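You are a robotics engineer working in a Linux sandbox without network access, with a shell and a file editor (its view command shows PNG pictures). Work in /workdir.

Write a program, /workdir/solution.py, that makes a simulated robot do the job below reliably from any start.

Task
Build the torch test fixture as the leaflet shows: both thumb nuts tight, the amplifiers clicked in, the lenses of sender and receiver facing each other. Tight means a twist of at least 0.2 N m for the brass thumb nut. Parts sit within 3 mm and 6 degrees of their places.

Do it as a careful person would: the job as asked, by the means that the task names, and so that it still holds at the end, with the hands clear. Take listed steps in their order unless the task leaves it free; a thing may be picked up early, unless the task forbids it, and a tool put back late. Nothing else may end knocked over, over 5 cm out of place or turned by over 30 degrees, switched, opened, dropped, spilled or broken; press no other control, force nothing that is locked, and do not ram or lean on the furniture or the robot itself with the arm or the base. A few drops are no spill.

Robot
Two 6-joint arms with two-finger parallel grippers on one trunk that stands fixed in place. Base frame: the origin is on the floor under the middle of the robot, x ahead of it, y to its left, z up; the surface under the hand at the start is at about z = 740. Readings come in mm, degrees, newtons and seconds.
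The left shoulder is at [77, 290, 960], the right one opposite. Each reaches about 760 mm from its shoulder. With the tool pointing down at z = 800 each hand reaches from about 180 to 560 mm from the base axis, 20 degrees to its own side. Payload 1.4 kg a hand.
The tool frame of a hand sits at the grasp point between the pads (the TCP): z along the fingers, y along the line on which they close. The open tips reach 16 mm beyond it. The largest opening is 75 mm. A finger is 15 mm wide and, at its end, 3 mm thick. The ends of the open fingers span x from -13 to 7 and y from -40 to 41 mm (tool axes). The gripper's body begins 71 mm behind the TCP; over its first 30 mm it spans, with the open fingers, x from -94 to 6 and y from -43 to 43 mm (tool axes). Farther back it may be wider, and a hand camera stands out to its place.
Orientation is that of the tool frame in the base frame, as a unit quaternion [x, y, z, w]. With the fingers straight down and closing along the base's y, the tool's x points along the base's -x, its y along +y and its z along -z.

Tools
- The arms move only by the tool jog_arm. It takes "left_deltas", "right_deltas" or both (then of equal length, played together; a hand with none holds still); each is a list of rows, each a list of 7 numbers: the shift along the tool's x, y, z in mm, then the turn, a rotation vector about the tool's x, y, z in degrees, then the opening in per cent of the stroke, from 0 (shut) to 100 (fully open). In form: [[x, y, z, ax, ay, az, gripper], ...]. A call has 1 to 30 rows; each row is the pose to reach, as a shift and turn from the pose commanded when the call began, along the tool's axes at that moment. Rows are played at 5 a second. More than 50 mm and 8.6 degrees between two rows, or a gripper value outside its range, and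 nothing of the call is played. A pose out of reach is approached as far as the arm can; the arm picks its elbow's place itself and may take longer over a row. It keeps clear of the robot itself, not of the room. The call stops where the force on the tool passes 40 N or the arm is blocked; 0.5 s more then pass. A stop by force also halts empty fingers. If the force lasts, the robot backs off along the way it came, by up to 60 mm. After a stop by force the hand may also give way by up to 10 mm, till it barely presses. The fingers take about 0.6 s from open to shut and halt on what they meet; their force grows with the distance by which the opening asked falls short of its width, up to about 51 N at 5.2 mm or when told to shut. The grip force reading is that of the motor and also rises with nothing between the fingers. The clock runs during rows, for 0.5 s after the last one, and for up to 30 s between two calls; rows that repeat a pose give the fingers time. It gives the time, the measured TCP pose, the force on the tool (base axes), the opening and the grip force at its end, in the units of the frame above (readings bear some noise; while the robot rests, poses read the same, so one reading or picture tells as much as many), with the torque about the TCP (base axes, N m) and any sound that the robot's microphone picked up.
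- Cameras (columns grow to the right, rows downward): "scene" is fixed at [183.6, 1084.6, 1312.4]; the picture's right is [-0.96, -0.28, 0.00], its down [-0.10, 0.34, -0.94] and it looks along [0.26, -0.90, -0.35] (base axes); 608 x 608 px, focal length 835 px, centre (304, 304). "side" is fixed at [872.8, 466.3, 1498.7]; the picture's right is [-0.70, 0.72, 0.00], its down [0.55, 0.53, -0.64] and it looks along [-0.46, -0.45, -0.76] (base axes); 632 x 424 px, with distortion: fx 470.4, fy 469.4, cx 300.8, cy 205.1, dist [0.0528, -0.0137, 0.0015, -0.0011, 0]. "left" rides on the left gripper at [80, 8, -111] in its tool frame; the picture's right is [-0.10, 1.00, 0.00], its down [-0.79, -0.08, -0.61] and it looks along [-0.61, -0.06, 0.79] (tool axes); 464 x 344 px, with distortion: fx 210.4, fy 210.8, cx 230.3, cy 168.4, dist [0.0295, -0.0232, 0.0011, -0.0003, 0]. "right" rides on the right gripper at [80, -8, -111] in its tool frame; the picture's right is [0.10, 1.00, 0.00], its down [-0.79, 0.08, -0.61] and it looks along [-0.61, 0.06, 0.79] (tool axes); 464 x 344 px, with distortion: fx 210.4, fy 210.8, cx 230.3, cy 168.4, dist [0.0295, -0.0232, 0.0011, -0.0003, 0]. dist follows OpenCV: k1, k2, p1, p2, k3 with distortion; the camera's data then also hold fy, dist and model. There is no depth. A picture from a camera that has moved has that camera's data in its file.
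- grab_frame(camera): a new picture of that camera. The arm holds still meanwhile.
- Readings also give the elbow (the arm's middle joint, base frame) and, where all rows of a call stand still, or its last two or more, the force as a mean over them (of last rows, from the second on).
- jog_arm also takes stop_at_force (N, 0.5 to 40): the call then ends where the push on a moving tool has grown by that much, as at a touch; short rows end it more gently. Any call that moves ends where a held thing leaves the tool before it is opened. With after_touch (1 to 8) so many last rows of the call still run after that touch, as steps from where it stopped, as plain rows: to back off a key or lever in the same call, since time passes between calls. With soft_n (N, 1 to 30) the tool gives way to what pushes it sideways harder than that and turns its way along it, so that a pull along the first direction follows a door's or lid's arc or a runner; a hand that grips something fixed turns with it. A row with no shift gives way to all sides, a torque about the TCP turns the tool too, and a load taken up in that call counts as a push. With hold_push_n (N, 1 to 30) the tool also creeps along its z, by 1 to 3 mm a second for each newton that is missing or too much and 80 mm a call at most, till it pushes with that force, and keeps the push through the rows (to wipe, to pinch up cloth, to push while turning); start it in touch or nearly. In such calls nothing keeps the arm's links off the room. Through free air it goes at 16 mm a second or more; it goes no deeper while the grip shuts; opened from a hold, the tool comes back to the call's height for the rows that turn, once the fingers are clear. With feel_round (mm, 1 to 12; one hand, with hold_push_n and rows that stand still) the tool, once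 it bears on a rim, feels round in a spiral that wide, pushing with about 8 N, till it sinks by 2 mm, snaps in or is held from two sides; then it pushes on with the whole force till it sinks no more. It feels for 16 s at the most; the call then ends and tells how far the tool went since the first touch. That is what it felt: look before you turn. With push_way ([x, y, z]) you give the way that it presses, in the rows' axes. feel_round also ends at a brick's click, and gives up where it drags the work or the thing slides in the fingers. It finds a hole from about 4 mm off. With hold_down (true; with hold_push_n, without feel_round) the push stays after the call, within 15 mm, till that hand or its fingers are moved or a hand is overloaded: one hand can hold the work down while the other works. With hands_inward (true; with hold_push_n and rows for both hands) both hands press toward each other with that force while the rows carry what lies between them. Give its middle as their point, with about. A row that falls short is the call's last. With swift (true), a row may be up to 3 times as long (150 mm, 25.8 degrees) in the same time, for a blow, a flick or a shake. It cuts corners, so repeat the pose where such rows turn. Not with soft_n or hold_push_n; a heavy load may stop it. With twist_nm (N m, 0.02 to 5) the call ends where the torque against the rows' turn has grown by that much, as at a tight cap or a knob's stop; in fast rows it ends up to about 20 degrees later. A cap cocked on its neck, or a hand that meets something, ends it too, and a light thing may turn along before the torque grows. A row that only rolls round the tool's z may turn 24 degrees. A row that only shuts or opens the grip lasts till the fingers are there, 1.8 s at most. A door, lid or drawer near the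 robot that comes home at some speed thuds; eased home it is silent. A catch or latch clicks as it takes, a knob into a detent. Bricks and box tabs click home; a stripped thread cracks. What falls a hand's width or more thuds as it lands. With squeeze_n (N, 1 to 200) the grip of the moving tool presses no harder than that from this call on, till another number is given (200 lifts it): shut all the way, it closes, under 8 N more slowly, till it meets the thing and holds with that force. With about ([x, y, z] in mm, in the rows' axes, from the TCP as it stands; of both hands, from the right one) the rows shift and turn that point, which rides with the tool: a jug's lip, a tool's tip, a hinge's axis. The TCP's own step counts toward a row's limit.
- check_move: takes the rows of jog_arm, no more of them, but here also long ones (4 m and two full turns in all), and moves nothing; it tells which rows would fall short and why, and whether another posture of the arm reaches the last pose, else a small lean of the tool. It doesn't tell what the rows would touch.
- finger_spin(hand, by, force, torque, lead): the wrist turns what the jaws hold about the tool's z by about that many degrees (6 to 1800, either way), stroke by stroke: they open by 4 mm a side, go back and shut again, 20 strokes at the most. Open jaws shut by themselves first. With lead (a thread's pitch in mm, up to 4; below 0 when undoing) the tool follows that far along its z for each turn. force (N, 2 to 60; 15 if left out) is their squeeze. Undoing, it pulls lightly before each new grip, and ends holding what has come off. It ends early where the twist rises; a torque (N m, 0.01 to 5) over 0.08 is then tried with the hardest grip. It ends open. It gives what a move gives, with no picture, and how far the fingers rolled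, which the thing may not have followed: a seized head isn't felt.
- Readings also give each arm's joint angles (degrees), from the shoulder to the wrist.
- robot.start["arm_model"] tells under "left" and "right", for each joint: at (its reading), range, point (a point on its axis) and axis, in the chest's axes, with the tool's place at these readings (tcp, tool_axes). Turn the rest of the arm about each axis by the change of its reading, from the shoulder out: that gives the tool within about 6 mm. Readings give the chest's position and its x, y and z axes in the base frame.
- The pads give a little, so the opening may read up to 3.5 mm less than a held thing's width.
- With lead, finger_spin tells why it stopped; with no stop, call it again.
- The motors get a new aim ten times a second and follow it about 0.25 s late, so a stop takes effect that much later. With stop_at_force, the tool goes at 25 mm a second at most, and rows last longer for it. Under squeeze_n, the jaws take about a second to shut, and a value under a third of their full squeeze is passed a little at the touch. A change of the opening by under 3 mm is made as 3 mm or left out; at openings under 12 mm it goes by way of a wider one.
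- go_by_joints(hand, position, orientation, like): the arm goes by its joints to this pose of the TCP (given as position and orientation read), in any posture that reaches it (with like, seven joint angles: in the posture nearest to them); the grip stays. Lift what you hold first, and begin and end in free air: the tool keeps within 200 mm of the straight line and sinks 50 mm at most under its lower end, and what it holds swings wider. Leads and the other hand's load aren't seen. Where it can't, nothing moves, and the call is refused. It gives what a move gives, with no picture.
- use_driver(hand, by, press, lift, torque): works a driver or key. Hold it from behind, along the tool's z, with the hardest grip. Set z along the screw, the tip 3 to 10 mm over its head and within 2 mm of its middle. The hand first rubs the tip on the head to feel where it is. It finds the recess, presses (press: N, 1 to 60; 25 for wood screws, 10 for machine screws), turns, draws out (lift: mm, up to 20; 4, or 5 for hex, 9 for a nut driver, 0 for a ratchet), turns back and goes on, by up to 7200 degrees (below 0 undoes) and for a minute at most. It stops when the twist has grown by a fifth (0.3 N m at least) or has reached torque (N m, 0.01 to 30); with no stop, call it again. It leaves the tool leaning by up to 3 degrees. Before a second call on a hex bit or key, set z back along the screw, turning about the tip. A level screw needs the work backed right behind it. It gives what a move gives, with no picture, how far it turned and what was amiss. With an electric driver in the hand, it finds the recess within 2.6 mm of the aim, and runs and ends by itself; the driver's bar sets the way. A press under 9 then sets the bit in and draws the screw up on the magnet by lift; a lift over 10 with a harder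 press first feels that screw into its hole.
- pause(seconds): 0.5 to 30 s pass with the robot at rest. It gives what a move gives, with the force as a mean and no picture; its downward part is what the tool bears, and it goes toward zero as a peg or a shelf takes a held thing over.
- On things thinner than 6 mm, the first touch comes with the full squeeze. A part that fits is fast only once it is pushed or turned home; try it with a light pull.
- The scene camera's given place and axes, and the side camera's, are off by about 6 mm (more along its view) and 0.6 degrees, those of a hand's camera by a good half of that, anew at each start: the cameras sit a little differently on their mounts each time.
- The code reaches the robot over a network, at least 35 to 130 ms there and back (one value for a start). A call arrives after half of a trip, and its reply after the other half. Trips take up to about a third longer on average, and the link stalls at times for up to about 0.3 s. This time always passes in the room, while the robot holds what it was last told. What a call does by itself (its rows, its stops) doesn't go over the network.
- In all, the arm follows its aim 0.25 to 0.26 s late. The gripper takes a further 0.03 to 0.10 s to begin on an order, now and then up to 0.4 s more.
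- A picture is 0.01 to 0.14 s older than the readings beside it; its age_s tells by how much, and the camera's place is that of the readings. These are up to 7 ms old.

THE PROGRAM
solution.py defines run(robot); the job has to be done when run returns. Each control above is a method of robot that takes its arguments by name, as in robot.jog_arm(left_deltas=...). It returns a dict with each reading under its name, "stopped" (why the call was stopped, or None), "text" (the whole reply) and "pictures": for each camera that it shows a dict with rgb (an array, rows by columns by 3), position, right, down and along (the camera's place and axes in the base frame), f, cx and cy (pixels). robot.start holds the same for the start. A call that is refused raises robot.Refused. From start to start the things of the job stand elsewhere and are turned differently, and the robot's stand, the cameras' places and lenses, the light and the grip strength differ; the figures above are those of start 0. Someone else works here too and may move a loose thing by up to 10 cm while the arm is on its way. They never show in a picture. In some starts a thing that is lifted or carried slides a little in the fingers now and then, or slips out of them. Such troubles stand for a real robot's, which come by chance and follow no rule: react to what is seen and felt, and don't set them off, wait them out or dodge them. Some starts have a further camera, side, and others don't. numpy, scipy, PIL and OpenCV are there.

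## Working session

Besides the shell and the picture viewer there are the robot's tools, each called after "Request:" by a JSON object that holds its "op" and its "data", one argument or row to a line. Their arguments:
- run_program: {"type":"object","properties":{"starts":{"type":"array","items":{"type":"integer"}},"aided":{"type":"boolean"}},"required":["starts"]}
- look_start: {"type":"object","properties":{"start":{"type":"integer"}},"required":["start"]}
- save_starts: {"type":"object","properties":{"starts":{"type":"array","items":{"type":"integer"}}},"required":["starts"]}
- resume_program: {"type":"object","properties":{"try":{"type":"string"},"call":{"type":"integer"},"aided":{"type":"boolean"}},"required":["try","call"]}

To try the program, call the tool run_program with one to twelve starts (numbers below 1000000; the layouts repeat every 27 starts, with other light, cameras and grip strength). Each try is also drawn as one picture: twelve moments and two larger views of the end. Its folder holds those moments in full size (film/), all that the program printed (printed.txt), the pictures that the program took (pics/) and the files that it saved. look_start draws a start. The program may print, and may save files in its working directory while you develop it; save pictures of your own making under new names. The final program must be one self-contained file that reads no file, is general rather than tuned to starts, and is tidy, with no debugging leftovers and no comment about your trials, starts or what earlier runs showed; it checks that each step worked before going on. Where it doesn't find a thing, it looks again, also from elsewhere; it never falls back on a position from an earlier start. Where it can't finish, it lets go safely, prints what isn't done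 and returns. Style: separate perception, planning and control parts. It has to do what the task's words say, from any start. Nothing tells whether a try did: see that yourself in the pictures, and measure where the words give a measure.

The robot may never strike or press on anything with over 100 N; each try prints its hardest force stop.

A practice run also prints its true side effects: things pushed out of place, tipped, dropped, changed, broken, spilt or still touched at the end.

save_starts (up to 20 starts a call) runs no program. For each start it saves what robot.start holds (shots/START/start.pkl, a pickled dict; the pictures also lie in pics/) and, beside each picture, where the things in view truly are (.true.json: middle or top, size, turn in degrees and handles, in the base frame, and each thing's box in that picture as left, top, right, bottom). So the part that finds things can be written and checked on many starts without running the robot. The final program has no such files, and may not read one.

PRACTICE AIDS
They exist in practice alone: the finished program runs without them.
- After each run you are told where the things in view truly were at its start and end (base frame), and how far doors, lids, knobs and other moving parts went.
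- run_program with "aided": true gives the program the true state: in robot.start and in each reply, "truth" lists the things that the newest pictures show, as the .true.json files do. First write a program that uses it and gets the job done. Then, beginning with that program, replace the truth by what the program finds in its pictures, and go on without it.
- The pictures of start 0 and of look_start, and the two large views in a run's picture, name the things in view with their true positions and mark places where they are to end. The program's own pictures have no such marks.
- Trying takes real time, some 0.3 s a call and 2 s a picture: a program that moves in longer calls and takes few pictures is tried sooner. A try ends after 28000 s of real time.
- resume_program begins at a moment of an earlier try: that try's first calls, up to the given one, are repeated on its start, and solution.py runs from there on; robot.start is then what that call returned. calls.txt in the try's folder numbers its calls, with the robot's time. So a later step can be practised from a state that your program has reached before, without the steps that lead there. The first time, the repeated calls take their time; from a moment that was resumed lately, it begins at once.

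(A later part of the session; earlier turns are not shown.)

View /workdir/v/a.png

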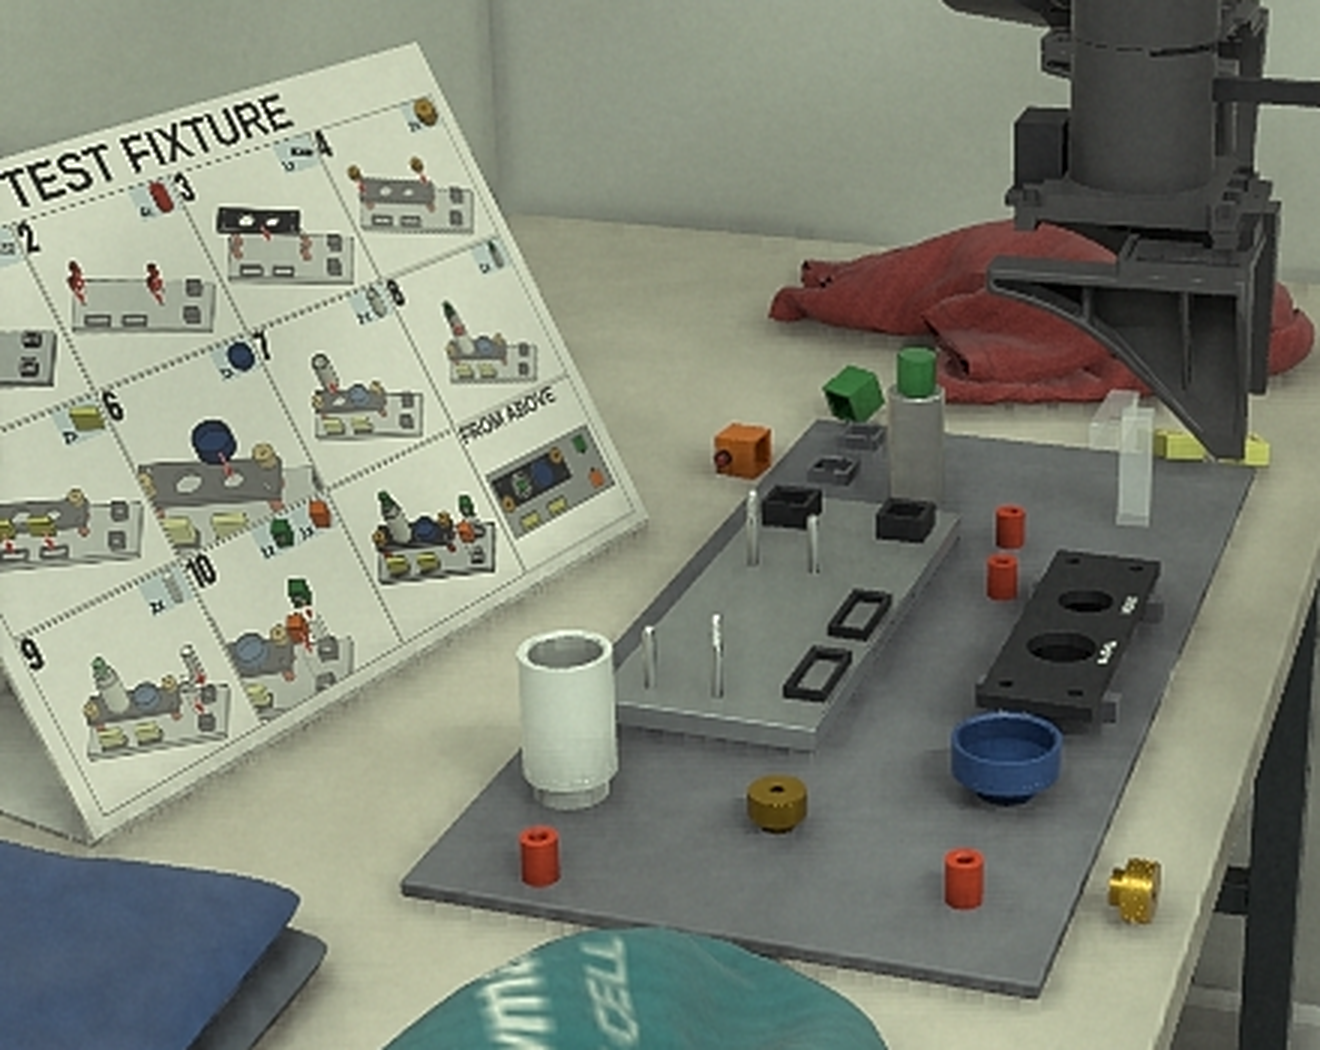

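View /workdir/v/b.png

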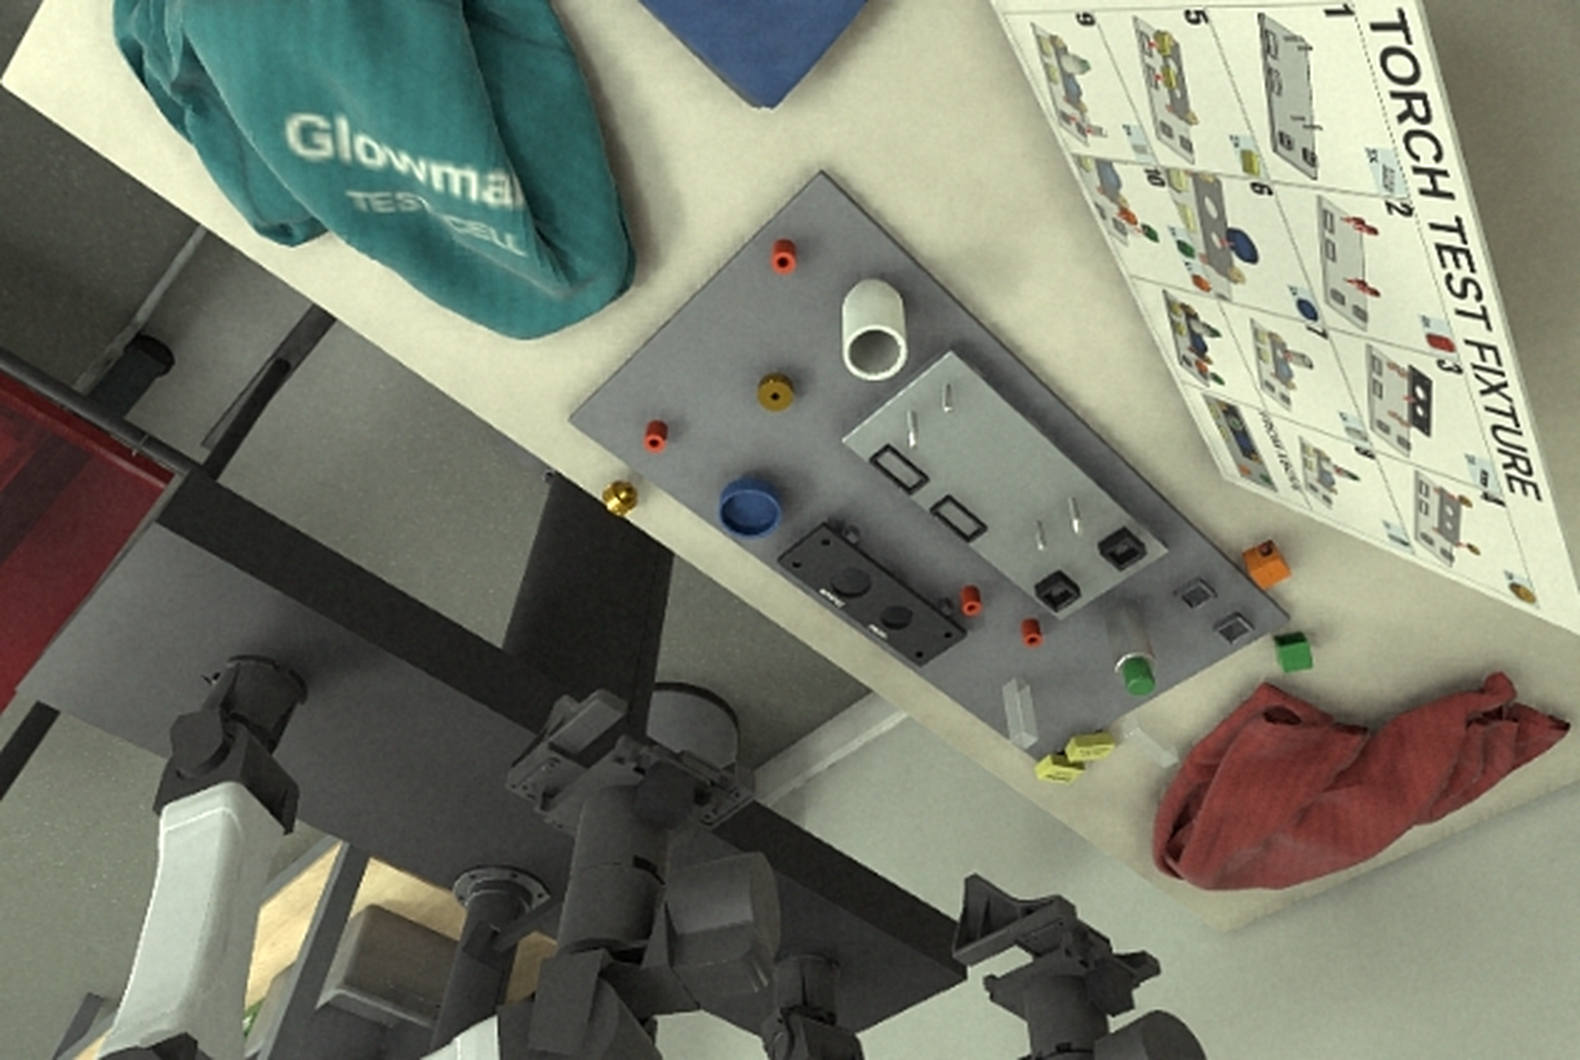

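```bash
cd /workdir; cat > tab.py <<'E'
import json,glob,pickle
for s in range(27):
    seen={}
    for f in sorted(glob.glob(f'shots/{s}/pics/*.true.json')):
        for t in json.load(open(f))['things']:
            seen[(t['name'],tuple(t['centre']))]=t
    st=pickle.load(open(f'shots/{s}/start.pkl','rb'))
    print('--',s,len(seen),list(st['pictures']),st['left_position'],st['right_position'])
    print('  '+'; '.join(f"{k[0].split()[-1]} {int(k[1][0])},{int(k[1][1])},{int(k[1][2])} y{int(t['yaw'])}"+(f" T{t['tilt']}" if t['tilt'] else '') for k,t in sorted(seen.items())))
E
python3 tab.py
```

```text
-- 0 16 ['scene', 'right', 'left', 'side'] [308.8, 129.8, 965.0] [369.7, -224.9, 965.7]
  post 415,-225,781 y-173; post 457,-377,749 y99 T90; holder 599,159,784 y-32; receiver 622,-357,753 y152 T67; sender 662,-249,752 y175 T90; nut 337,176,753 y-92 T90; nut 500,160,757 y118; buffer 405,197,758 y-108; buffer 463,-105,758 y111; buffer 475,-172,758 y-26; buffer 583,230,758 y-21; amplifier 372,-345,752 y-71 T94; amplifier 414,-338,753 y130 T80; nest 410,103,762 y-90; plate 410,-40,764 y-90; gauge 542,-214,794 y-109
-- 1 16 ['scene', 'right', 'left', 'side'] [276.9, 442.4, 963.8] [303.0, -133.7, 965.2]
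  post 683,-294,749 y87 T90; post 689,-323,749 y97 T90; holder 601,184,784 y-107; receiver 345,-67,757 y46 T17; sender 355,-377,757 y42 T27; nut 468,159,757 y-164; nut 649,33,750 y105 T7; buffer 347,180,750 y179; buffer 535,123,758 y-2; buffer 544,213,750 y93; buffer 593,100,758 y-122; amplifier 345,-295,752 y172 T88; amplifier 554,-342,755 y-101 T90; nest 410,53,762 y-90; plate 410,-90,764 y-90; gauge 470,-361,794 y-13
-- 2 16 ['scene', 'right', 'left', 'side'] [266.1, 71.4, 964.8] [309.7, -244.0, 1015.6]
  post 289,-319,781 y-111; post 376,-184,781 y91; holder 618,167,761 y-90 T90; receiver 435,-393,758 y13 T20; sender 418,-277,761 y96; nut 400,210,753 y11 T90; nut 561,-135,753 y83 T90; buffer 245,6,750 y-133; buffer 252,-79,750 y-70; buffer 371,-120,758 y108; buffer 448,93,758 y-89; amplifier 247,-276,751 y98 T73; amplifier 558,-264,751 y-76 T72; nest 354,50,762 y-93; plate 310,-90,764 y-90; gauge 338,-282,794 y2
-- 3 16 ['scene', 'right', 'left', 'side'] [323.8, 89.4, 965.6] [285.6, -169.6, 1025.6]
  post 427,-282,781 y28; post 576,-328,781 y140; holder 575,224,784 y92; receiver 533,-262,761 y0; sender 387,-326,761 y-3; nut 404,98,757 y-169; nut 502,242,757 y-121; buffer 298,167,750 y-47; buffer 394,215,758 y89; buffer 433,143,758 y-59; buffer 603,-27,750 y107; amplifier 304,-272,754 y-163 T95; amplifier 487,-306,755 y156 T90; nest 312,102,762 y28; plate 360,-40,764 y-90; gauge 325,-179,794 y-21
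-- 4 16 ['scene', 'right', 'left', 'side'] [297.8, 262.8, 1006.0] [266.5, -46.1, 965.9]
  post 289,-102,781 y161; post 389,-161,781 y11; holder 458,399,784 y114; receiver 559,-114,753 y140; sender 451,-155,761 y-85; nut 304,327,757 y122; nut 554,181,749 y-164; buffer 241,82,747 y86 T90; buffer 365,360,758 y-117; buffer 520,422,747 y-18 T90; buffer 563,298,747 y92 T90; amplifier 247,-45,752 y132 T81; amplifier 374,58,755 y110 T90; nest 346,260,762 y-76; plate 310,110,764 y-90; gauge 304,-171,794 y-77
-- 5 16 ['scene', 'right', 'left', 'side'] [329.3, 221.2, 965.3] [263.6, -57.7, 1013.4]
  post 374,-189,781 y66; post 485,-185,781 y57; holder 412,246,784 y-69; receiver 395,-274,761 y-10; sender 219,-119,761 y110; nut 499,-18,750 y-7 T7; nut 532,288,749 y-134 T180; buffer 214,239,758 y-99; buffer 310,183,758 y-102; buffer 313,143,758 y-109; buffer 348,222,758 y-124; amplifier 319,-115,755 y124 T90; amplifier 322,41,755 y-88 T90; nest 224,155,762 y146; plate 260,10,764 y-90; gauge 227,-240,794 y-35
-- 6 16 ['scene', 'right', 'left', 'side'] [272.0, 286.1, 965.2] [269.3, 29.3, 965.8]
  post 342,-64,781 y-143; post 547,158,749 y126 T90; holder 285,251,784 y145; receiver 323,35,761 y34; sender 189,-123,756 y-80 T90; nut 403,416,753 y-4 T90; nut 489,313,757 y18; buffer 193,351,747 y90 T90; buffer 196,197,750 y-128; buffer 411,271,758 y139; buffer 462,394,758 y115; amplifier 372,-145,755 y-135 T90; amplifier 421,-110,755 y-97 T90; nest 212,272,762 y109; plate 260,110,764 y-90; gauge 536,-6,756 y90 T90
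-- 7 16 ['scene', 'right', 'left', 'side'] [262.7, 66.3, 968.4] [321.4, -232.4, 1028.5]
  post 310,-394,773 y-106; post 339,-356,781 y-74; holder 498,121,784 y29; receiver 619,-308,752 y8 T90; sender 509,-290,761 y28; nut 301,-46,750 y-168 T7; nut 415,199,757 y-17; buffer 314,172,758 y-63; buffer 416,-138,758 y132; buffer 439,112,758 y-55; buffer 604,189,750 y124; amplifier 301,-301,753 y64 T76; amplifier 391,-392,752 y157 T76; nest 321,58,762 y44; plate 360,-90,764 y-90; gauge 652,-148,777 y-115 T60
-- 8 16 ['scene', 'right', 'left', 'side'] [331.7, 215.1, 965.2] [254.2, -90.7, 1009.2]
  post 357,-168,781 y40; post 640,-76,749 y96 T90; holder 577,277,784 y-44; receiver 481,-191,761 y-151; sender 348,-305,752 y102 T90; nut 392,221,757 y126; nut 424,46,757 y-147; buffer 422,92,758 y81; buffer 424,261,758 y-177; buffer 502,223,758 y85; buffer 503,310,750 y-15; amplifier 298,150,752 y-68 T104; amplifier 420,-279,755 y166 T90; nest 360,153,762 y-90; plate 360,10,764 y-90; gauge 654,-361,757 y-94 T90
-- 9 16 ['scene', 'right', 'left', 'side'] [320.1, 234.8, 965.2] [300.4, -392.8, 962.6]
  post 411,-8,781 y179; post 532,-103,781 y-1; holder 522,335,784 y-72; receiver 613,-117,753 y-166; sender 371,-113,761 y-46; nut 394,221,757 y-25; nut 627,114,749 y106 T180; buffer 294,244,747 y91 T90; buffer 299,327,750 y20; buffer 428,41,758 y109; buffer 578,251,758 y142; amplifier 294,33,751 y-75 T103; amplifier 295,128,751 y79 T70; nest 521,251,762 y-69; plate 360,60,764 y-90; gauge 426,-199,794 y50
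-- 10 16 ['scene', 'right', 'left', 'side'] [248.1, 479.0, 1012.2] [317.3, -91.9, 965.8]
  post 365,-283,781 y117; post 428,-317,781 y81; holder 443,234,784 y-115; receiver 384,-234,761 y-167; sender 568,-217,761 y17; nut 552,130,757 y53; nut 653,246,749 y111; buffer 342,80,747 y-99 T90; buffer 390,176,758 y57; buffer 499,245,758 y-125; buffer 610,128,758 y11; amplifier 375,-343,752 y-144 T79; amplifier 464,-222,755 y65 T90; nest 431,111,762 y154; plate 410,-40,764 y-90; gauge 547,-325,794 y-10
-- 11 16 ['scene', 'right', 'left', 'side'] [328.8, 221.3, 965.0] [320.4, -92.1, 966.1]
  post 247,-157,773 y-4; post 386,-168,781 y-124; holder 503,327,784 y96; receiver 243,-8,757 y147 T27; sender 562,-136,753 y-103 T67; nut 246,272,749 y-58; nut 466,267,757 y116; buffer 356,292,758 y25; buffer 370,143,758 y14; buffer 418,336,758 y-122; buffer 530,234,758 y-143; amplifier 320,-247,752 y131 T82; amplifier 524,-218,755 y62 T90; nest 249,-77,758 y-169 T27; plate 310,60,764 y-90; gauge 436,-135,794 y129
-- 12 16 ['scene', 'right', 'left', 'side'] [320.2, 230.9, 964.2] [268.8, -53.0, 965.7]
  post 487,-109,781 y-37; post 653,131,773 y180; holder 723,240,761 y92 T90; receiver 534,-247,757 y126 T18; sender 341,-170,756 y130 T24; nut 351,353,750 y-134 T7; nut 612,358,752 y166 T51; buffer 348,-2,750 y0; buffer 348,194,750 y114; buffer 407,313,758 y151; buffer 476,264,758 y158; amplifier 468,22,755 y91 T90; amplifier 489,-196,755 y92 T90; nest 410,203,762 y-90; plate 410,60,764 y-90; gauge 375,-87,794 y-105
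-- 13 16 ['scene', 'right', 'left', 'side'] [292.0, 157.7, 999.8] [255.7, -89.1, 1003.6]
  post 463,-208,781 y-44; post 612,-368,749 y88 T90; holder 639,240,784 y31; receiver 369,-170,761 y35; sender 590,-208,761 y-89; nut 470,34,757 y-114; nut 476,223,757 y18; buffer 392,262,747 y-5 T90; buffer 426,261,750 y93; buffer 440,143,758 y-130; buffer 648,47,750 y152; amplifier 344,-273,752 y-45 T98; amplifier 453,-327,755 y38 T90; nest 402,90,762 y100; plate 410,-40,764 y-90; gauge 405,-243,794 y-169
-- 14 16 ['scene', 'right', 'left', 'side'] [286.3, 275.3, 964.9] [309.5, -365.7, 961.2]
  post 400,-222,749 y64 T90; post 517,-113,781 y-118; holder 656,327,761 y-84 T90; receiver 294,101,757 y-137 T22; sender 419,19,761 y167; nut 296,360,749 y-19; nut 453,345,757 y56; buffer 302,270,750 y5; buffer 374,243,758 y-141; buffer 394,373,758 y-67; buffer 430,291,758 y96; amplifier 322,-35,755 y78 T90; amplifier 444,-68,755 y-38 T90; nest 522,330,762 y-53; plate 360,110,764 y-90; gauge 376,-152,794 y77
-- 15 16 ['scene', 'right', 'left', 'side'] [322.5, 233.2, 1014.8] [266.1, -51.5, 965.4]
  post 296,-227,773 y-34; post 422,-181,781 y173; holder 663,223,761 y95 T90; receiver 449,-254,761 y127; sender 516,-300,752 y-102 T90; nut 448,273,757 y141; nut 487,224,757 y-25; buffer 299,171,750 y-37; buffer 406,278,758 y-87; buffer 419,181,758 y-18; buffer 550,231,758 y-173; amplifier 336,-198,755 y-76 T90; amplifier 387,-103,755 y-163 T90; nest 365,198,762 y83; plate 360,10,764 y-90; gauge 376,-348,756 y3 T90
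-- 16 16 ['scene', 'right', 'left', 'side'] [299.5, 151.8, 1011.0] [266.8, -461.3, 962.6]
  post 415,-215,781 y58; post 435,-169,781 y57; holder 632,147,784 y11; receiver 473,-142,761 y-178; sender 465,-315,761 y164; nut 471,62,757 y-71; nut 543,175,757 y20; buffer 350,44,750 y-80; buffer 472,2,758 y9; buffer 472,124,758 y149; buffer 518,276,750 y115; amplifier 351,-91,752 y-102 T108; amplifier 396,-266,755 y-4 T90; nest 410,103,762 y-90; plate 410,-40,764 y-90; gauge 521,-318,794 y19
-- 17 16 ['scene', 'right', 'left', 'side'] [287.2, 171.2, 1019.0] [315.1, -108.3, 965.6]
  post 431,-216,781 y-45; post 568,-280,781 y83; holder 439,183,784 y16; receiver 325,-127,752 y-162 T90; sender 343,-297,752 y41 T90; nut 555,126,757 y-136; nut 662,132,753 y-106 T90; buffer 350,246,750 y-3; buffer 405,259,750 y-115; buffer 463,34,758 y180; buffer 487,270,747 y-7 T90; amplifier 566,-339,753 y-153 T76; amplifier 653,61,752 y148 T97; nest 439,120,762 y-90; plate 410,-40,764 y-90; gauge 480,-251,794 y-52
-- 18 16 ['scene', 'right', 'left', 'side'] [278.6, 283.7, 996.7] [309.6, -370.4, 964.9]
  post 396,-59,781 y89; post 445,-88,781 y43; holder 618,378,784 y162; receiver 367,-147,761 y-68; sender 469,140,761 y170; nut 449,384,757 y20; nut 589,294,757 y-178; buffer 342,191,750 y-158; buffer 369,421,747 y-6 T90; buffer 407,361,758 y83; buffer 521,318,758 y-144; amplifier 501,-141,755 y-173 T90; amplifier 515,-93,755 y46 T90; nest 517,391,762 y57; plate 410,110,764 y-90; gauge 534,-246,760 y-178 T86
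-- 19 16 ['scene', 'right', 'left', 'side'] [310.3, 117.1, 967.2] [256.2, -468.6, 1012.8]
  post 498,-435,752 y9 T85; post 653,-289,773 y-17; holder 629,187,784 y-21; receiver 578,-253,761 y100; sender 481,-301,761 y129; nut 434,171,757 y-65; nut 600,82,757 y-1; buffer 415,118,758 y0; buffer 433,73,758 y-175; buffer 474,211,750 y-172; buffer 492,67,758 y-84; amplifier 374,-280,755 y5 T90; amplifier 657,-200,751 y73 T109; nest 347,103,758 y117 T23; plate 410,-90,764 y-90; gauge 375,-211,794 y103
-- 20 16 ['scene', 'right', 'left', 'side'] [292.8, 269.8, 1029.5] [266.8, -51.7, 965.7]
  post 286,-145,781 y98; post 438,-163,781 y-149; holder 413,342,784 y166; receiver 273,-46,761 y-87; sender 568,146,753 y-81 T67; nut 239,252,753 y-93 T90; nut 467,285,757 y-8; buffer 240,76,747 y-89 T90; buffer 262,342,758 y-52; buffer 372,143,758 y49; buffer 550,346,750 y-2; amplifier 281,-92,755 y33 T90; amplifier 542,-188,753 y93 T90; nest 538,292,762 y-86; plate 310,110,764 y-90; gauge 380,-71,794 y13
-- 21 16 ['scene', 'right', 'left', 'side'] [314.1, 397.6, 1020.4] [310.4, -367.7, 962.5]
  post 419,27,781 y28; post 466,-84,781 y-88; holder 566,343,784 y58; receiver 479,-189,759 y44 T19; sender 312,-206,752 y-102 T90; nut 316,358,757 y-125; nut 484,414,749 y9; buffer 286,232,747 y82 T90; buffer 320,412,750 y-71; buffer 416,339,758 y-166; buffer 417,151,758 y163; amplifier 346,-7,755 y24 T90; amplifier 421,-61,755 y-125 T90; nest 351,289,762 y73; plate 360,110,764 y-90; gauge 358,-105,794 y-87
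-- 22 16 ['scene', 'right', 'left', 'side'] [281.7, 181.2, 1026.5] [290.8, -420.0, 1001.5]
  post 374,33,781 y38; post 531,-293,773 y-32; holder 284,267,784 y-34; receiver 409,-160,761 y-135; sender 281,-128,761 y148; nut 460,295,757 y-12; nut 470,214,757 y-139; buffer 376,99,758 y91; buffer 381,316,747 y175 T90; buffer 555,-2,747 y93 T90; buffer 557,104,747 y93 T90; amplifier 256,-256,754 y-52 T104; amplifier 555,-127,752 y132 T99; nest 310,153,762 y-90; plate 310,10,764 y-90; gauge 398,-232,794 y152
-- 23 16 ['scene', 'right', 'left', 'side'] [298.3, 147.7, 1006.2] [313.3, -113.6, 965.3]
  post 443,-278,781 y27; post 599,-344,773 y0; holder 675,154,764 y89 T81; receiver 657,-300,753 y-106 T67; sender 574,-288,761 y-117; nut 390,246,757 y143; nut 574,211,757 y-123; buffer 438,92,758 y-9; buffer 447,243,758 y-24; buffer 516,122,758 y34; buffer 584,120,758 y3; amplifier 353,-284,753 y-139 T100; amplifier 423,-328,755 y-81 T90; nest 367,112,762 y-72; plate 410,-40,764 y-90; gauge 557,-405,762 y37 T82
-- 24 16 ['scene', 'right', 'left', 'side'] [267.8, 292.4, 964.8] [269.1, -16.1, 990.1]
  post 252,-244,773 y-42; post 321,-23,781 y157; holder 307,348,784 y-38; receiver 389,-154,761 y-170; sender 185,-18,753 y61 T67; nut 398,245,757 y-180; nut 509,329,753 y-84 T90; buffer 202,111,750 y-118; buffer 220,326,758 y-92; buffer 322,155,758 y-152; buffer 503,21,750 y23; amplifier 201,-82,753 y161 T85; amplifier 351,-237,753 y-79 T93; nest 260,203,762 y-90; plate 260,60,764 y-90; gauge 304,-165,794 y-40
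-- 25 16 ['scene', 'right', 'left', 'side'] [312.3, 244.1, 965.1] [320.5, -99.6, 965.3]
  post 480,-199,781 y6; post 533,-291,781 y28; holder 479,133,784 y174; receiver 275,-180,761 y-4; sender 269,-307,761 y31; nut 300,163,757 y178; nut 471,238,757 y-12; buffer 243,131,747 y95 T90; buffer 250,188,750 y174; buffer 349,180,758 y-91; buffer 370,34,758 y64; amplifier 248,12,752 y50 T80; amplifier 372,114,755 y-57 T90; nest 310,103,762 y-90; plate 310,-40,764 y-90; gauge 421,-255,794 y-26
-- 26 16 ['scene', 'right', 'left', 'side'] [348.4, 182.9, 965.9] [288.3, -423.8, 993.3]
  post 501,-136,781 y-74; post 704,26,773 y-36; holder 662,405,761 y172 T90; receiver 685,-117,761 y109; sender 712,-183,753 y-120 T67; nut 516,192,757 y-104; nut 552,272,757 y-11; buffer 416,173,758 y69; buffer 447,365,750 y146; buffer 517,62,758 y-1; buffer 591,238,758 y125; amplifier 401,-101,753 y28 T83; amplifier 458,-116,755 y99 T90; nest 398,291,758 y-28 T24; plate 460,60,764 y-90; gauge 500,-206,794 y-141
```

```bash
cd /workdir; python3 -c "
from PIL import Image
for name,ss in (('a',[1,2,3,4,5,6]),('b',[7,8,11,12,24,26])):
    W=Image.new('RGB',(1824,1216))
    for i,s in enumerate(ss):
        W.paste(Image.open(f'shots/{s}/pics/000_scene.png'),((i%3)*608,(i//3)*608))
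    W.save(f'v/{name}.png')
"
```

```text
(no output)
```

View /workdir/v/a.png

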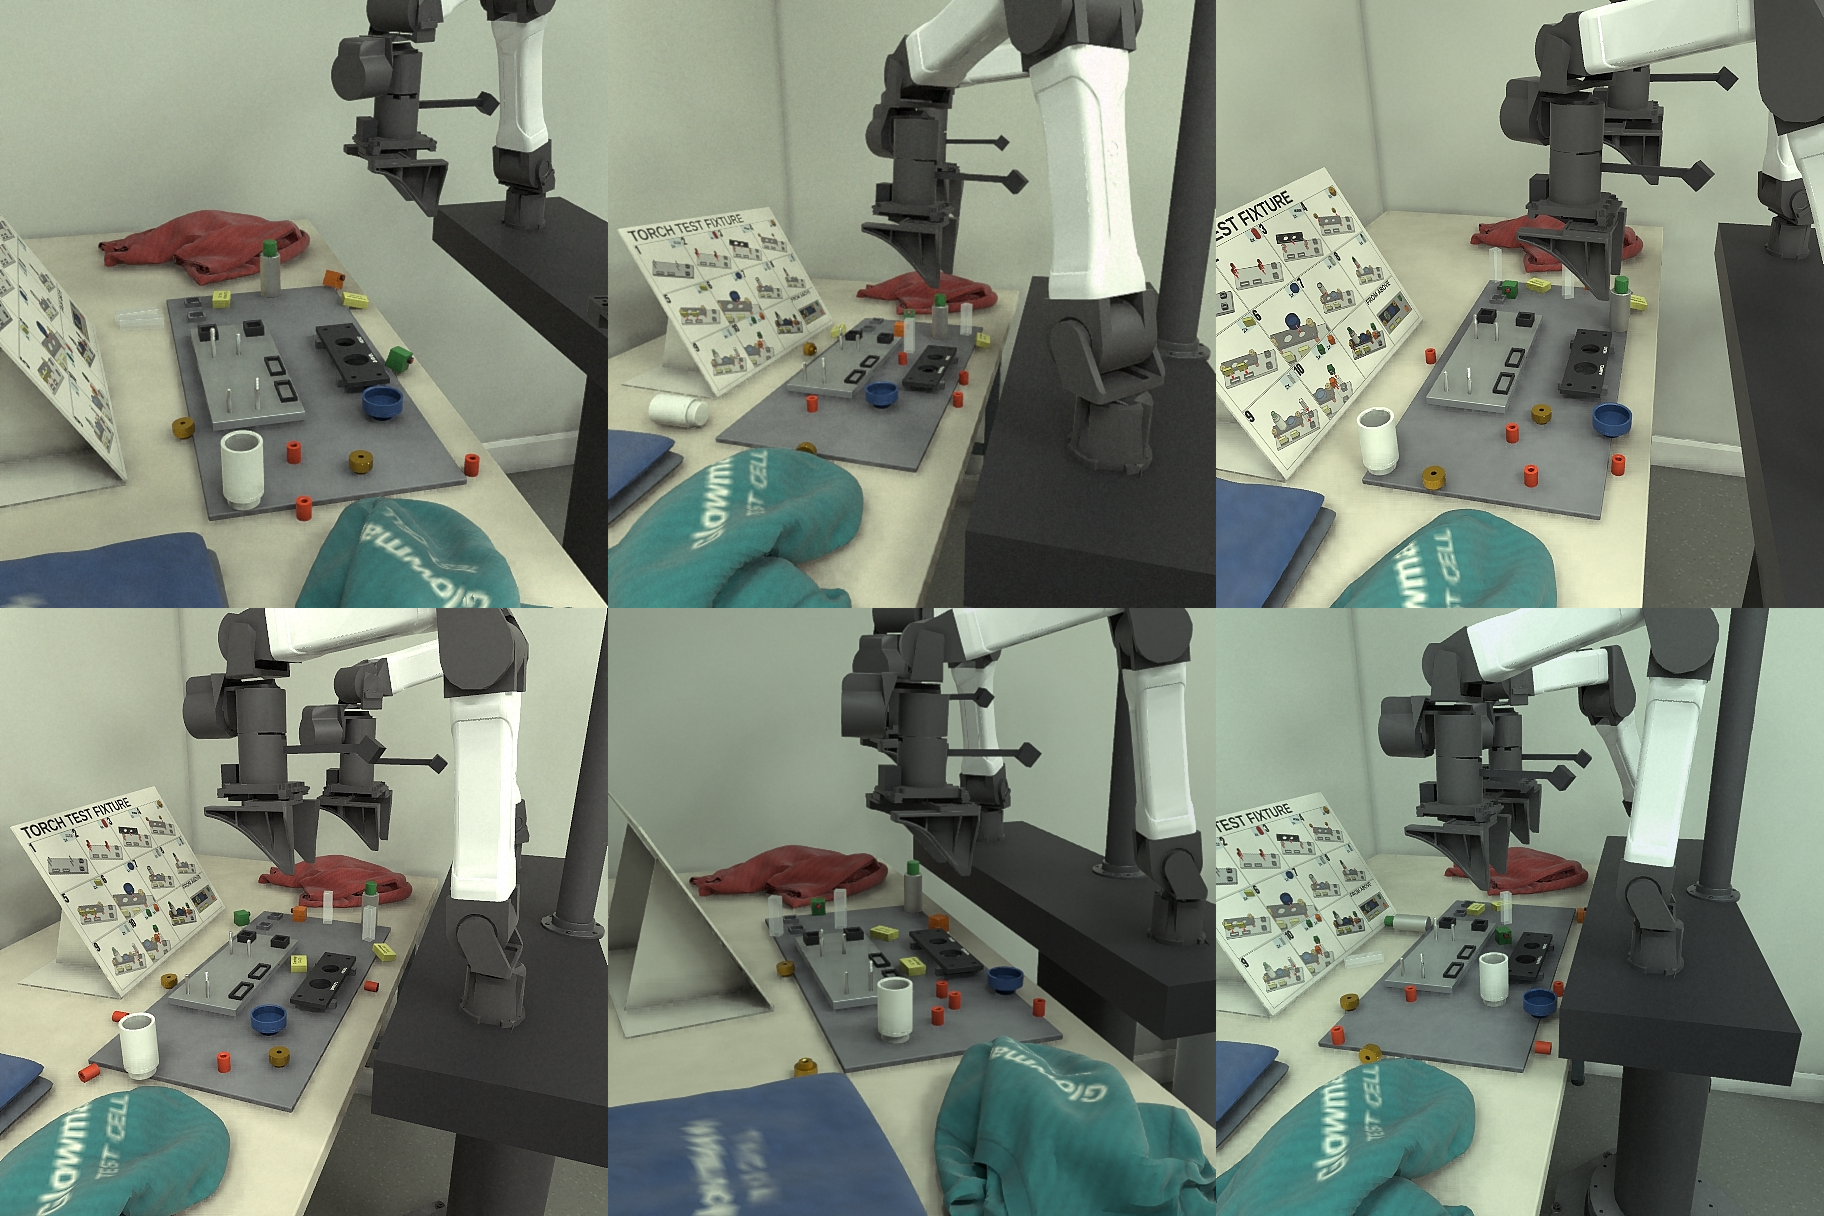

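Request:
{"op": "look_start", "data": {
  "start": 12
}}

```text
time_s: 0.0
left_position: [320.2, 230.9, 964.2]
left_orientation: [0.004, 1.0, -0.004, -0.001]
left_contact_force: [1.1, 0.3, -0.2]
left_moment: [-0.02, 0.01, -0.02]
left_opening: 75.0
left_finger_force: 0.1
left_joint angles: [12.6, 8.8, 0.0, 98.8, 72.4, 89.5, 12.1]
left_elbow: [119.1, 287.0, 1220.9]
right_position: [268.8, -53.0, 965.7]
right_orientation: [-0.007, 1.0, -0.003, 0.007]
right_contact_force: [-0.2, -0.4, 0.0]
right_moment: [-0.02, 0.0, -0.02]
right_opening: 75.0
right_finger_force: 0.1
right_joint angles: [44.8, 17.7, 0.0, 87.2, 74.8, 90.8, 44.0]
right_elbow: [131.1, -228.9, 1211.1]
chest position: [-0.0, -0.1, 960.0]
chest axes: [[1.0, 0.0, 0.0], [0.0, 1.0, 0.0], [0.0, 0.0, 1.0]]
pictures: runs/003_start12/pics/000_scene.png, runs/003_start12/pics/000_right.png, runs/003_start12/pics/000_left.png, runs/003_start12/pics/000_side.png
```

View /workdir/runs/003_start12/pics/000_side.png

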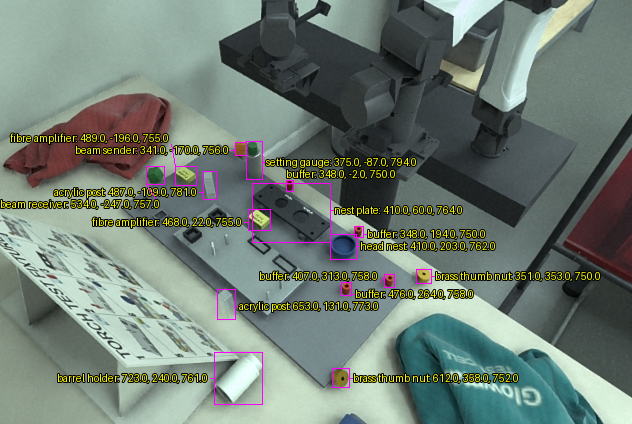

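```bash
cd /workdir; mkdir -p dev; cat > dev/xlib.py <<'E'
import numpy as np, pickle, time
from scipy.spatial.transform import Rotation as Rot
np.set_printoptions(precision=1,suppress=True,linewidth=200)
DOWN=np.diag([-1.,1,-1])
def rz(a): return Rot.from_euler('z',a,degrees=True).as_matrix()
def ry(a): return Rot.from_euler('y',a,degrees=True).as_matrix()
def rx(a): return Rot.from_euler('x',a,degrees=True).as_matrix()
def rv(R): return Rot.from_matrix(R).as_rotvec(degrees=True)
class X:
    def __init__(s,robot):
        s.r=robot; s.last=robot.start; s.log=[('start',{},robot.start)]; s.g={'left':100,'right':100}
    def call(s,name,**k):
        t=time.time()
        r=getattr(s.r,name)(**k); r['wall']=time.time()-t
        s.log.append((name,k,r))
        if 'left_position' in r: s.last=r
        if r.get('stopped'): print('STOP',name,r['stopped'])
        return r
    def pose(s,h): return np.array(s.last[h+'_position']),Rot.from_quat(s.last[h+'_orientation']).as_matrix()
    def rel(s,h,dp,dR=np.eye(3),g=None,step=35,ang=7,hold=0,**k):
        p,R=s.pose(h)
        if g is not None: s.g[h]=g
        d=R.T@np.array(dp,float); w=rv(R.T@dR@R)
        n=int(max(1,np.ceil(np.linalg.norm(d)/step),np.ceil(np.linalg.norm(w)/ang)))
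        rows=[[*map(float,d*i/n),*map(float,w*i/n),s.g[h]] for i in range(1,n+1)]
        rows+=[rows[-1]]*hold
        return s.call('jog_arm',**{h+'_deltas':rows},**k)
    def go(s,h,p,R,**k):
        p0,R0=s.pose(h)
        r=s.rel(h,np.array(p)-p0,R@R0.T,**k)
        p1,R1=s.pose(h)
        print(h,'go',np.array(p,float),'err',p1-p,rv(R1@R.T),'F',r[h+'_contact_force'],'q',r[h+'_joint angles'],'t',r['time_s'],round(r['wall'],2))
        return r
    def pic(s,c): return s.call('grab_frame',camera=c)
    def save(s,n='log.pkl'): pickle.dump(s.log,open(n,'wb'))
E
cat > dev/e1.py <<'E'
def run(robot):
    x=X(robot)
    r=x.go('left',[330,110,1000],ry(-50)@DOWN); print(r['text']); print(r.keys(), r['pictures'].keys())
    r=x.pic('left'); print(r['text'],r.keys(),r['wall'])
    x.go('right',[270,-300,1000],DOWN)
    x.go('left',[430,110,1000],ry(-60)@DOWN)
    x.pic('left'); x.pic('scene')
    x.save()
E
cat dev/xlib.py dev/e1.py > solution.py
```

```text
(no output)
```

Request:
{"op": "run_program", "data": {
  "starts": [6],
  "aided": true
}}

```text
start 6: the program ran to its end; ended at 6 s after 6 calls; force stops 0; side effects: none; picture: runs/004_start6/film.png
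truly, at the start (base frame, mm): buffer middle [193.0, 351.0, 747.0], turned 90.0 degrees; buffer middle [196.0, 197.0, 750.0], turned -128.0 degrees; buffer middle [411.0, 271.0, 758.0], turned 139.0 degrees; buffer middle [462.0, 394.0, 758.0], turned 115.0 degrees; nest plate middle [260.0, 110.0, 764.0], turned -90.0 degrees; barrel holder middle [285.0, 251.0, 784.0], turned 145.0 degrees; head nest middle [212.0, 272.0, 762.0], turned 109.0 degrees; setting gauge middle [536.0, -6.0, 756.0], turned 90.0 degrees; acrylic post middle [342.0, -64.0, 781.0], turned -143.0 degrees; beam sender middle [189.0, -123.0, 756.0], turned -80.0 degrees; acrylic post middle [547.0, 158.0, 749.0], turned 126.0 degrees; beam receiver middle [323.0, 35.0, 761.0], turned 34.0 degrees; brass thumb nut middle [489.0, 313.0, 757.0], turned 18.0 degrees; brass thumb nut middle [403.0, 416.0, 753.0], turned -4.0 degrees; fibre amplifier middle [421.0, -110.0, 755.0], turned -97.0 degrees; fibre amplifier middle [372.0, -145.0, 755.0], turned -135.0 degrees
truly, at the end (base frame, mm): buffer middle [193.0, 351.0, 747.0], turned 90.0 degrees; buffer middle [196.0, 197.0, 750.0], turned -128.0 degrees; buffer middle [411.0, 271.0, 758.0], turned 139.0 degrees; buffer middle [462.0, 394.0, 758.0], turned 115.0 degrees; nest plate middle [260.0, 110.0, 764.0], turned -90.0 degrees; barrel holder middle [285.0, 251.0, 784.0], turned 145.0 degrees; head nest middle [212.0, 272.0, 762.0], turned 109.0 degrees; setting gauge middle [536.0, -6.0, 756.0], turned 90.0 degrees; acrylic post middle [342.0, -64.0, 781.0], turned -143.0 degrees; beam sender middle [189.0, -123.0, 756.0], turned -80.0 degrees; acrylic post middle [547.0, 158.0, 749.0], turned 126.0 degrees; beam receiver middle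 [323.0, 35.0, 761.0], turned 34.0 degrees; brass thumb nut middle [489.0, 313.0, 757.0], turned 18.0 degrees; brass thumb nut middle [403.0, 416.0, 753.0], turned -4.0 degrees; fibre amplifier middle [421.0, -110.0, 755.0], turned -97.0 degrees; fibre amplifier middle [372.0, -145.0, 755.0], turned -135.0 degrees
left go [ 330.  110. 1000.] err [-15.7  43.2 -11.2] [ 0.4 14.  -1.2] F [4.7, -3.2, 3.4] q [37.3, -15.0, 0.0, 119.2, 45.5, 110.5, 30.3] t 2.0 0.86
time_s: 2.0
left_position: [314.3, 153.2, 988.8]
left_orientation: [0.011, 0.951, -0.001, 0.309]
left_contact_force: [4.7, -3.2, 3.4]
left_moment: [0.05, 0.13, -0.11]
left_opening: 75.1
left_finger_force: 0.1
left_joint angles: [37.3, -15.0, 0.0, 119.2, 45.5, 110.5, 30.3]
left_elbow: [21.9, 329.0, 1215.1]
left hand out of reach, approached as far as the arm can: row 7 (row 7: the arm would meet the other arm; short by 24.0 mm and 6.0 degrees)
right_position: [269.1, 29.6, 965.8]
right_orientation: [-0.012, 1.0, 0.001, 0.003]
right_contact_force: [-0.1, -0.3, -0.2]
right_moment: [0.0, 0.0, 0.0]
right_opening: 75.1
right_finger_force: 0.1
right_joint angles: [52.6, 33.2, 0.0, 64.8, 81.7, 90.2, 51.2]
right_elbow: [160.1, -169.0, 1180.9]
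left joints allow a turn about the tool's z of: [0.0, 0.0]
chest position: [-0.1, 0.1, 959.9]
chest axes: [[1.0, 0.0, 0.0], [0.0, 1.0, 0.0], [0.0, 0.0, 1.0]]
dict_keys(['stopped', 'text', 'time_s', 'left_position', 'left_orientation', 'left_contact_force', 'left_moment', 'left_opening', 'left_finger_force', 'left_joint angles', 'left_elbow', 'left hand out of reach, approached as far as the arm can', 'right_position', 'right_orientation', 'right_contact_force', 'right_moment', 'right_opening', 'right_finger_force', 'right_joint angles', 'right_elbow', "left joints allow a turn about the tool's z of", 'chest position', 'chest axes', 'truth', 'pictures', 'wall']) dict_keys([])
taken dict_keys(['stopped', 'text', 'taken', 'truth', 'pictures', 'wall']) 0.46897006034851074
right go [ 270. -300. 1000.] err [ 6.1  0.1 -1.8] [-0.6 -0.6 -1.9] F [5.8, 0.1, 2.6] q [0.1, -3.1, 0.0, 103.4, 79.1, 90.6, 2.0] t 4.7 1.02
left go [ 430.  110. 1000.] err [-5.6  0.2  3.7] [-1.3  0.9  0.4] F [-0.4, 1.2, 2.1] q [37.5, -3.8, 0.0, 119.4, 11.4, 121.2, 22.9] t 6.1 0.57
```

```bash
cd /workdir; ls -R runs/004_start6; cat runs/004_start6/calls.txt; python3 -c "
from PIL import Image
import glob
fs=sorted(glob.glob('runs/004_start6/pics/*.png'));print(fs)
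Image.open([f for f in fs if 'left' in f][-1]).resize((1392,1032),Image.BICUBIC).save('v/a.png')"
```

```text
runs/004_start6:
calls.txt
film
film.png
log.pkl
pics
printed.txt
solution.py

runs/004_start6/film:
00_0s.png
01_0s.png
02_6s.png
03_6s.png
04_6s.png
05_6s.png
06_6s.png
07_6s.png
08_6s.png
09_6s.png
10_6s.png
11_6s.png

runs/004_start6/pics:
000_left.json
000_left.png
000_right.json
000_right.png
000_scene.json
000_scene.png
000_side.json
000_side.png
002_left.json
002_left.png
006_left.json
006_left.png
007_scene.json
007_scene.png
1 2.0 s jog_arm
2 2.1 s grab_frame
3 4.7 s jog_arm
4 6.1 s jog_arm
5 6.2 s grab_frame
6 6.4 s grab_frame
['runs/004_start6/pics/000_left.png', 'runs/004_start6/pics/000_right.png', 'runs/004_start6/pics/000_scene.png', 'runs/004_start6/pics/000_side.png', 'runs/004_start6/pics/002_left.png', 'runs/004_start6/pics/006_left.png', 'runs/004_start6/pics/007_scene.png']
```

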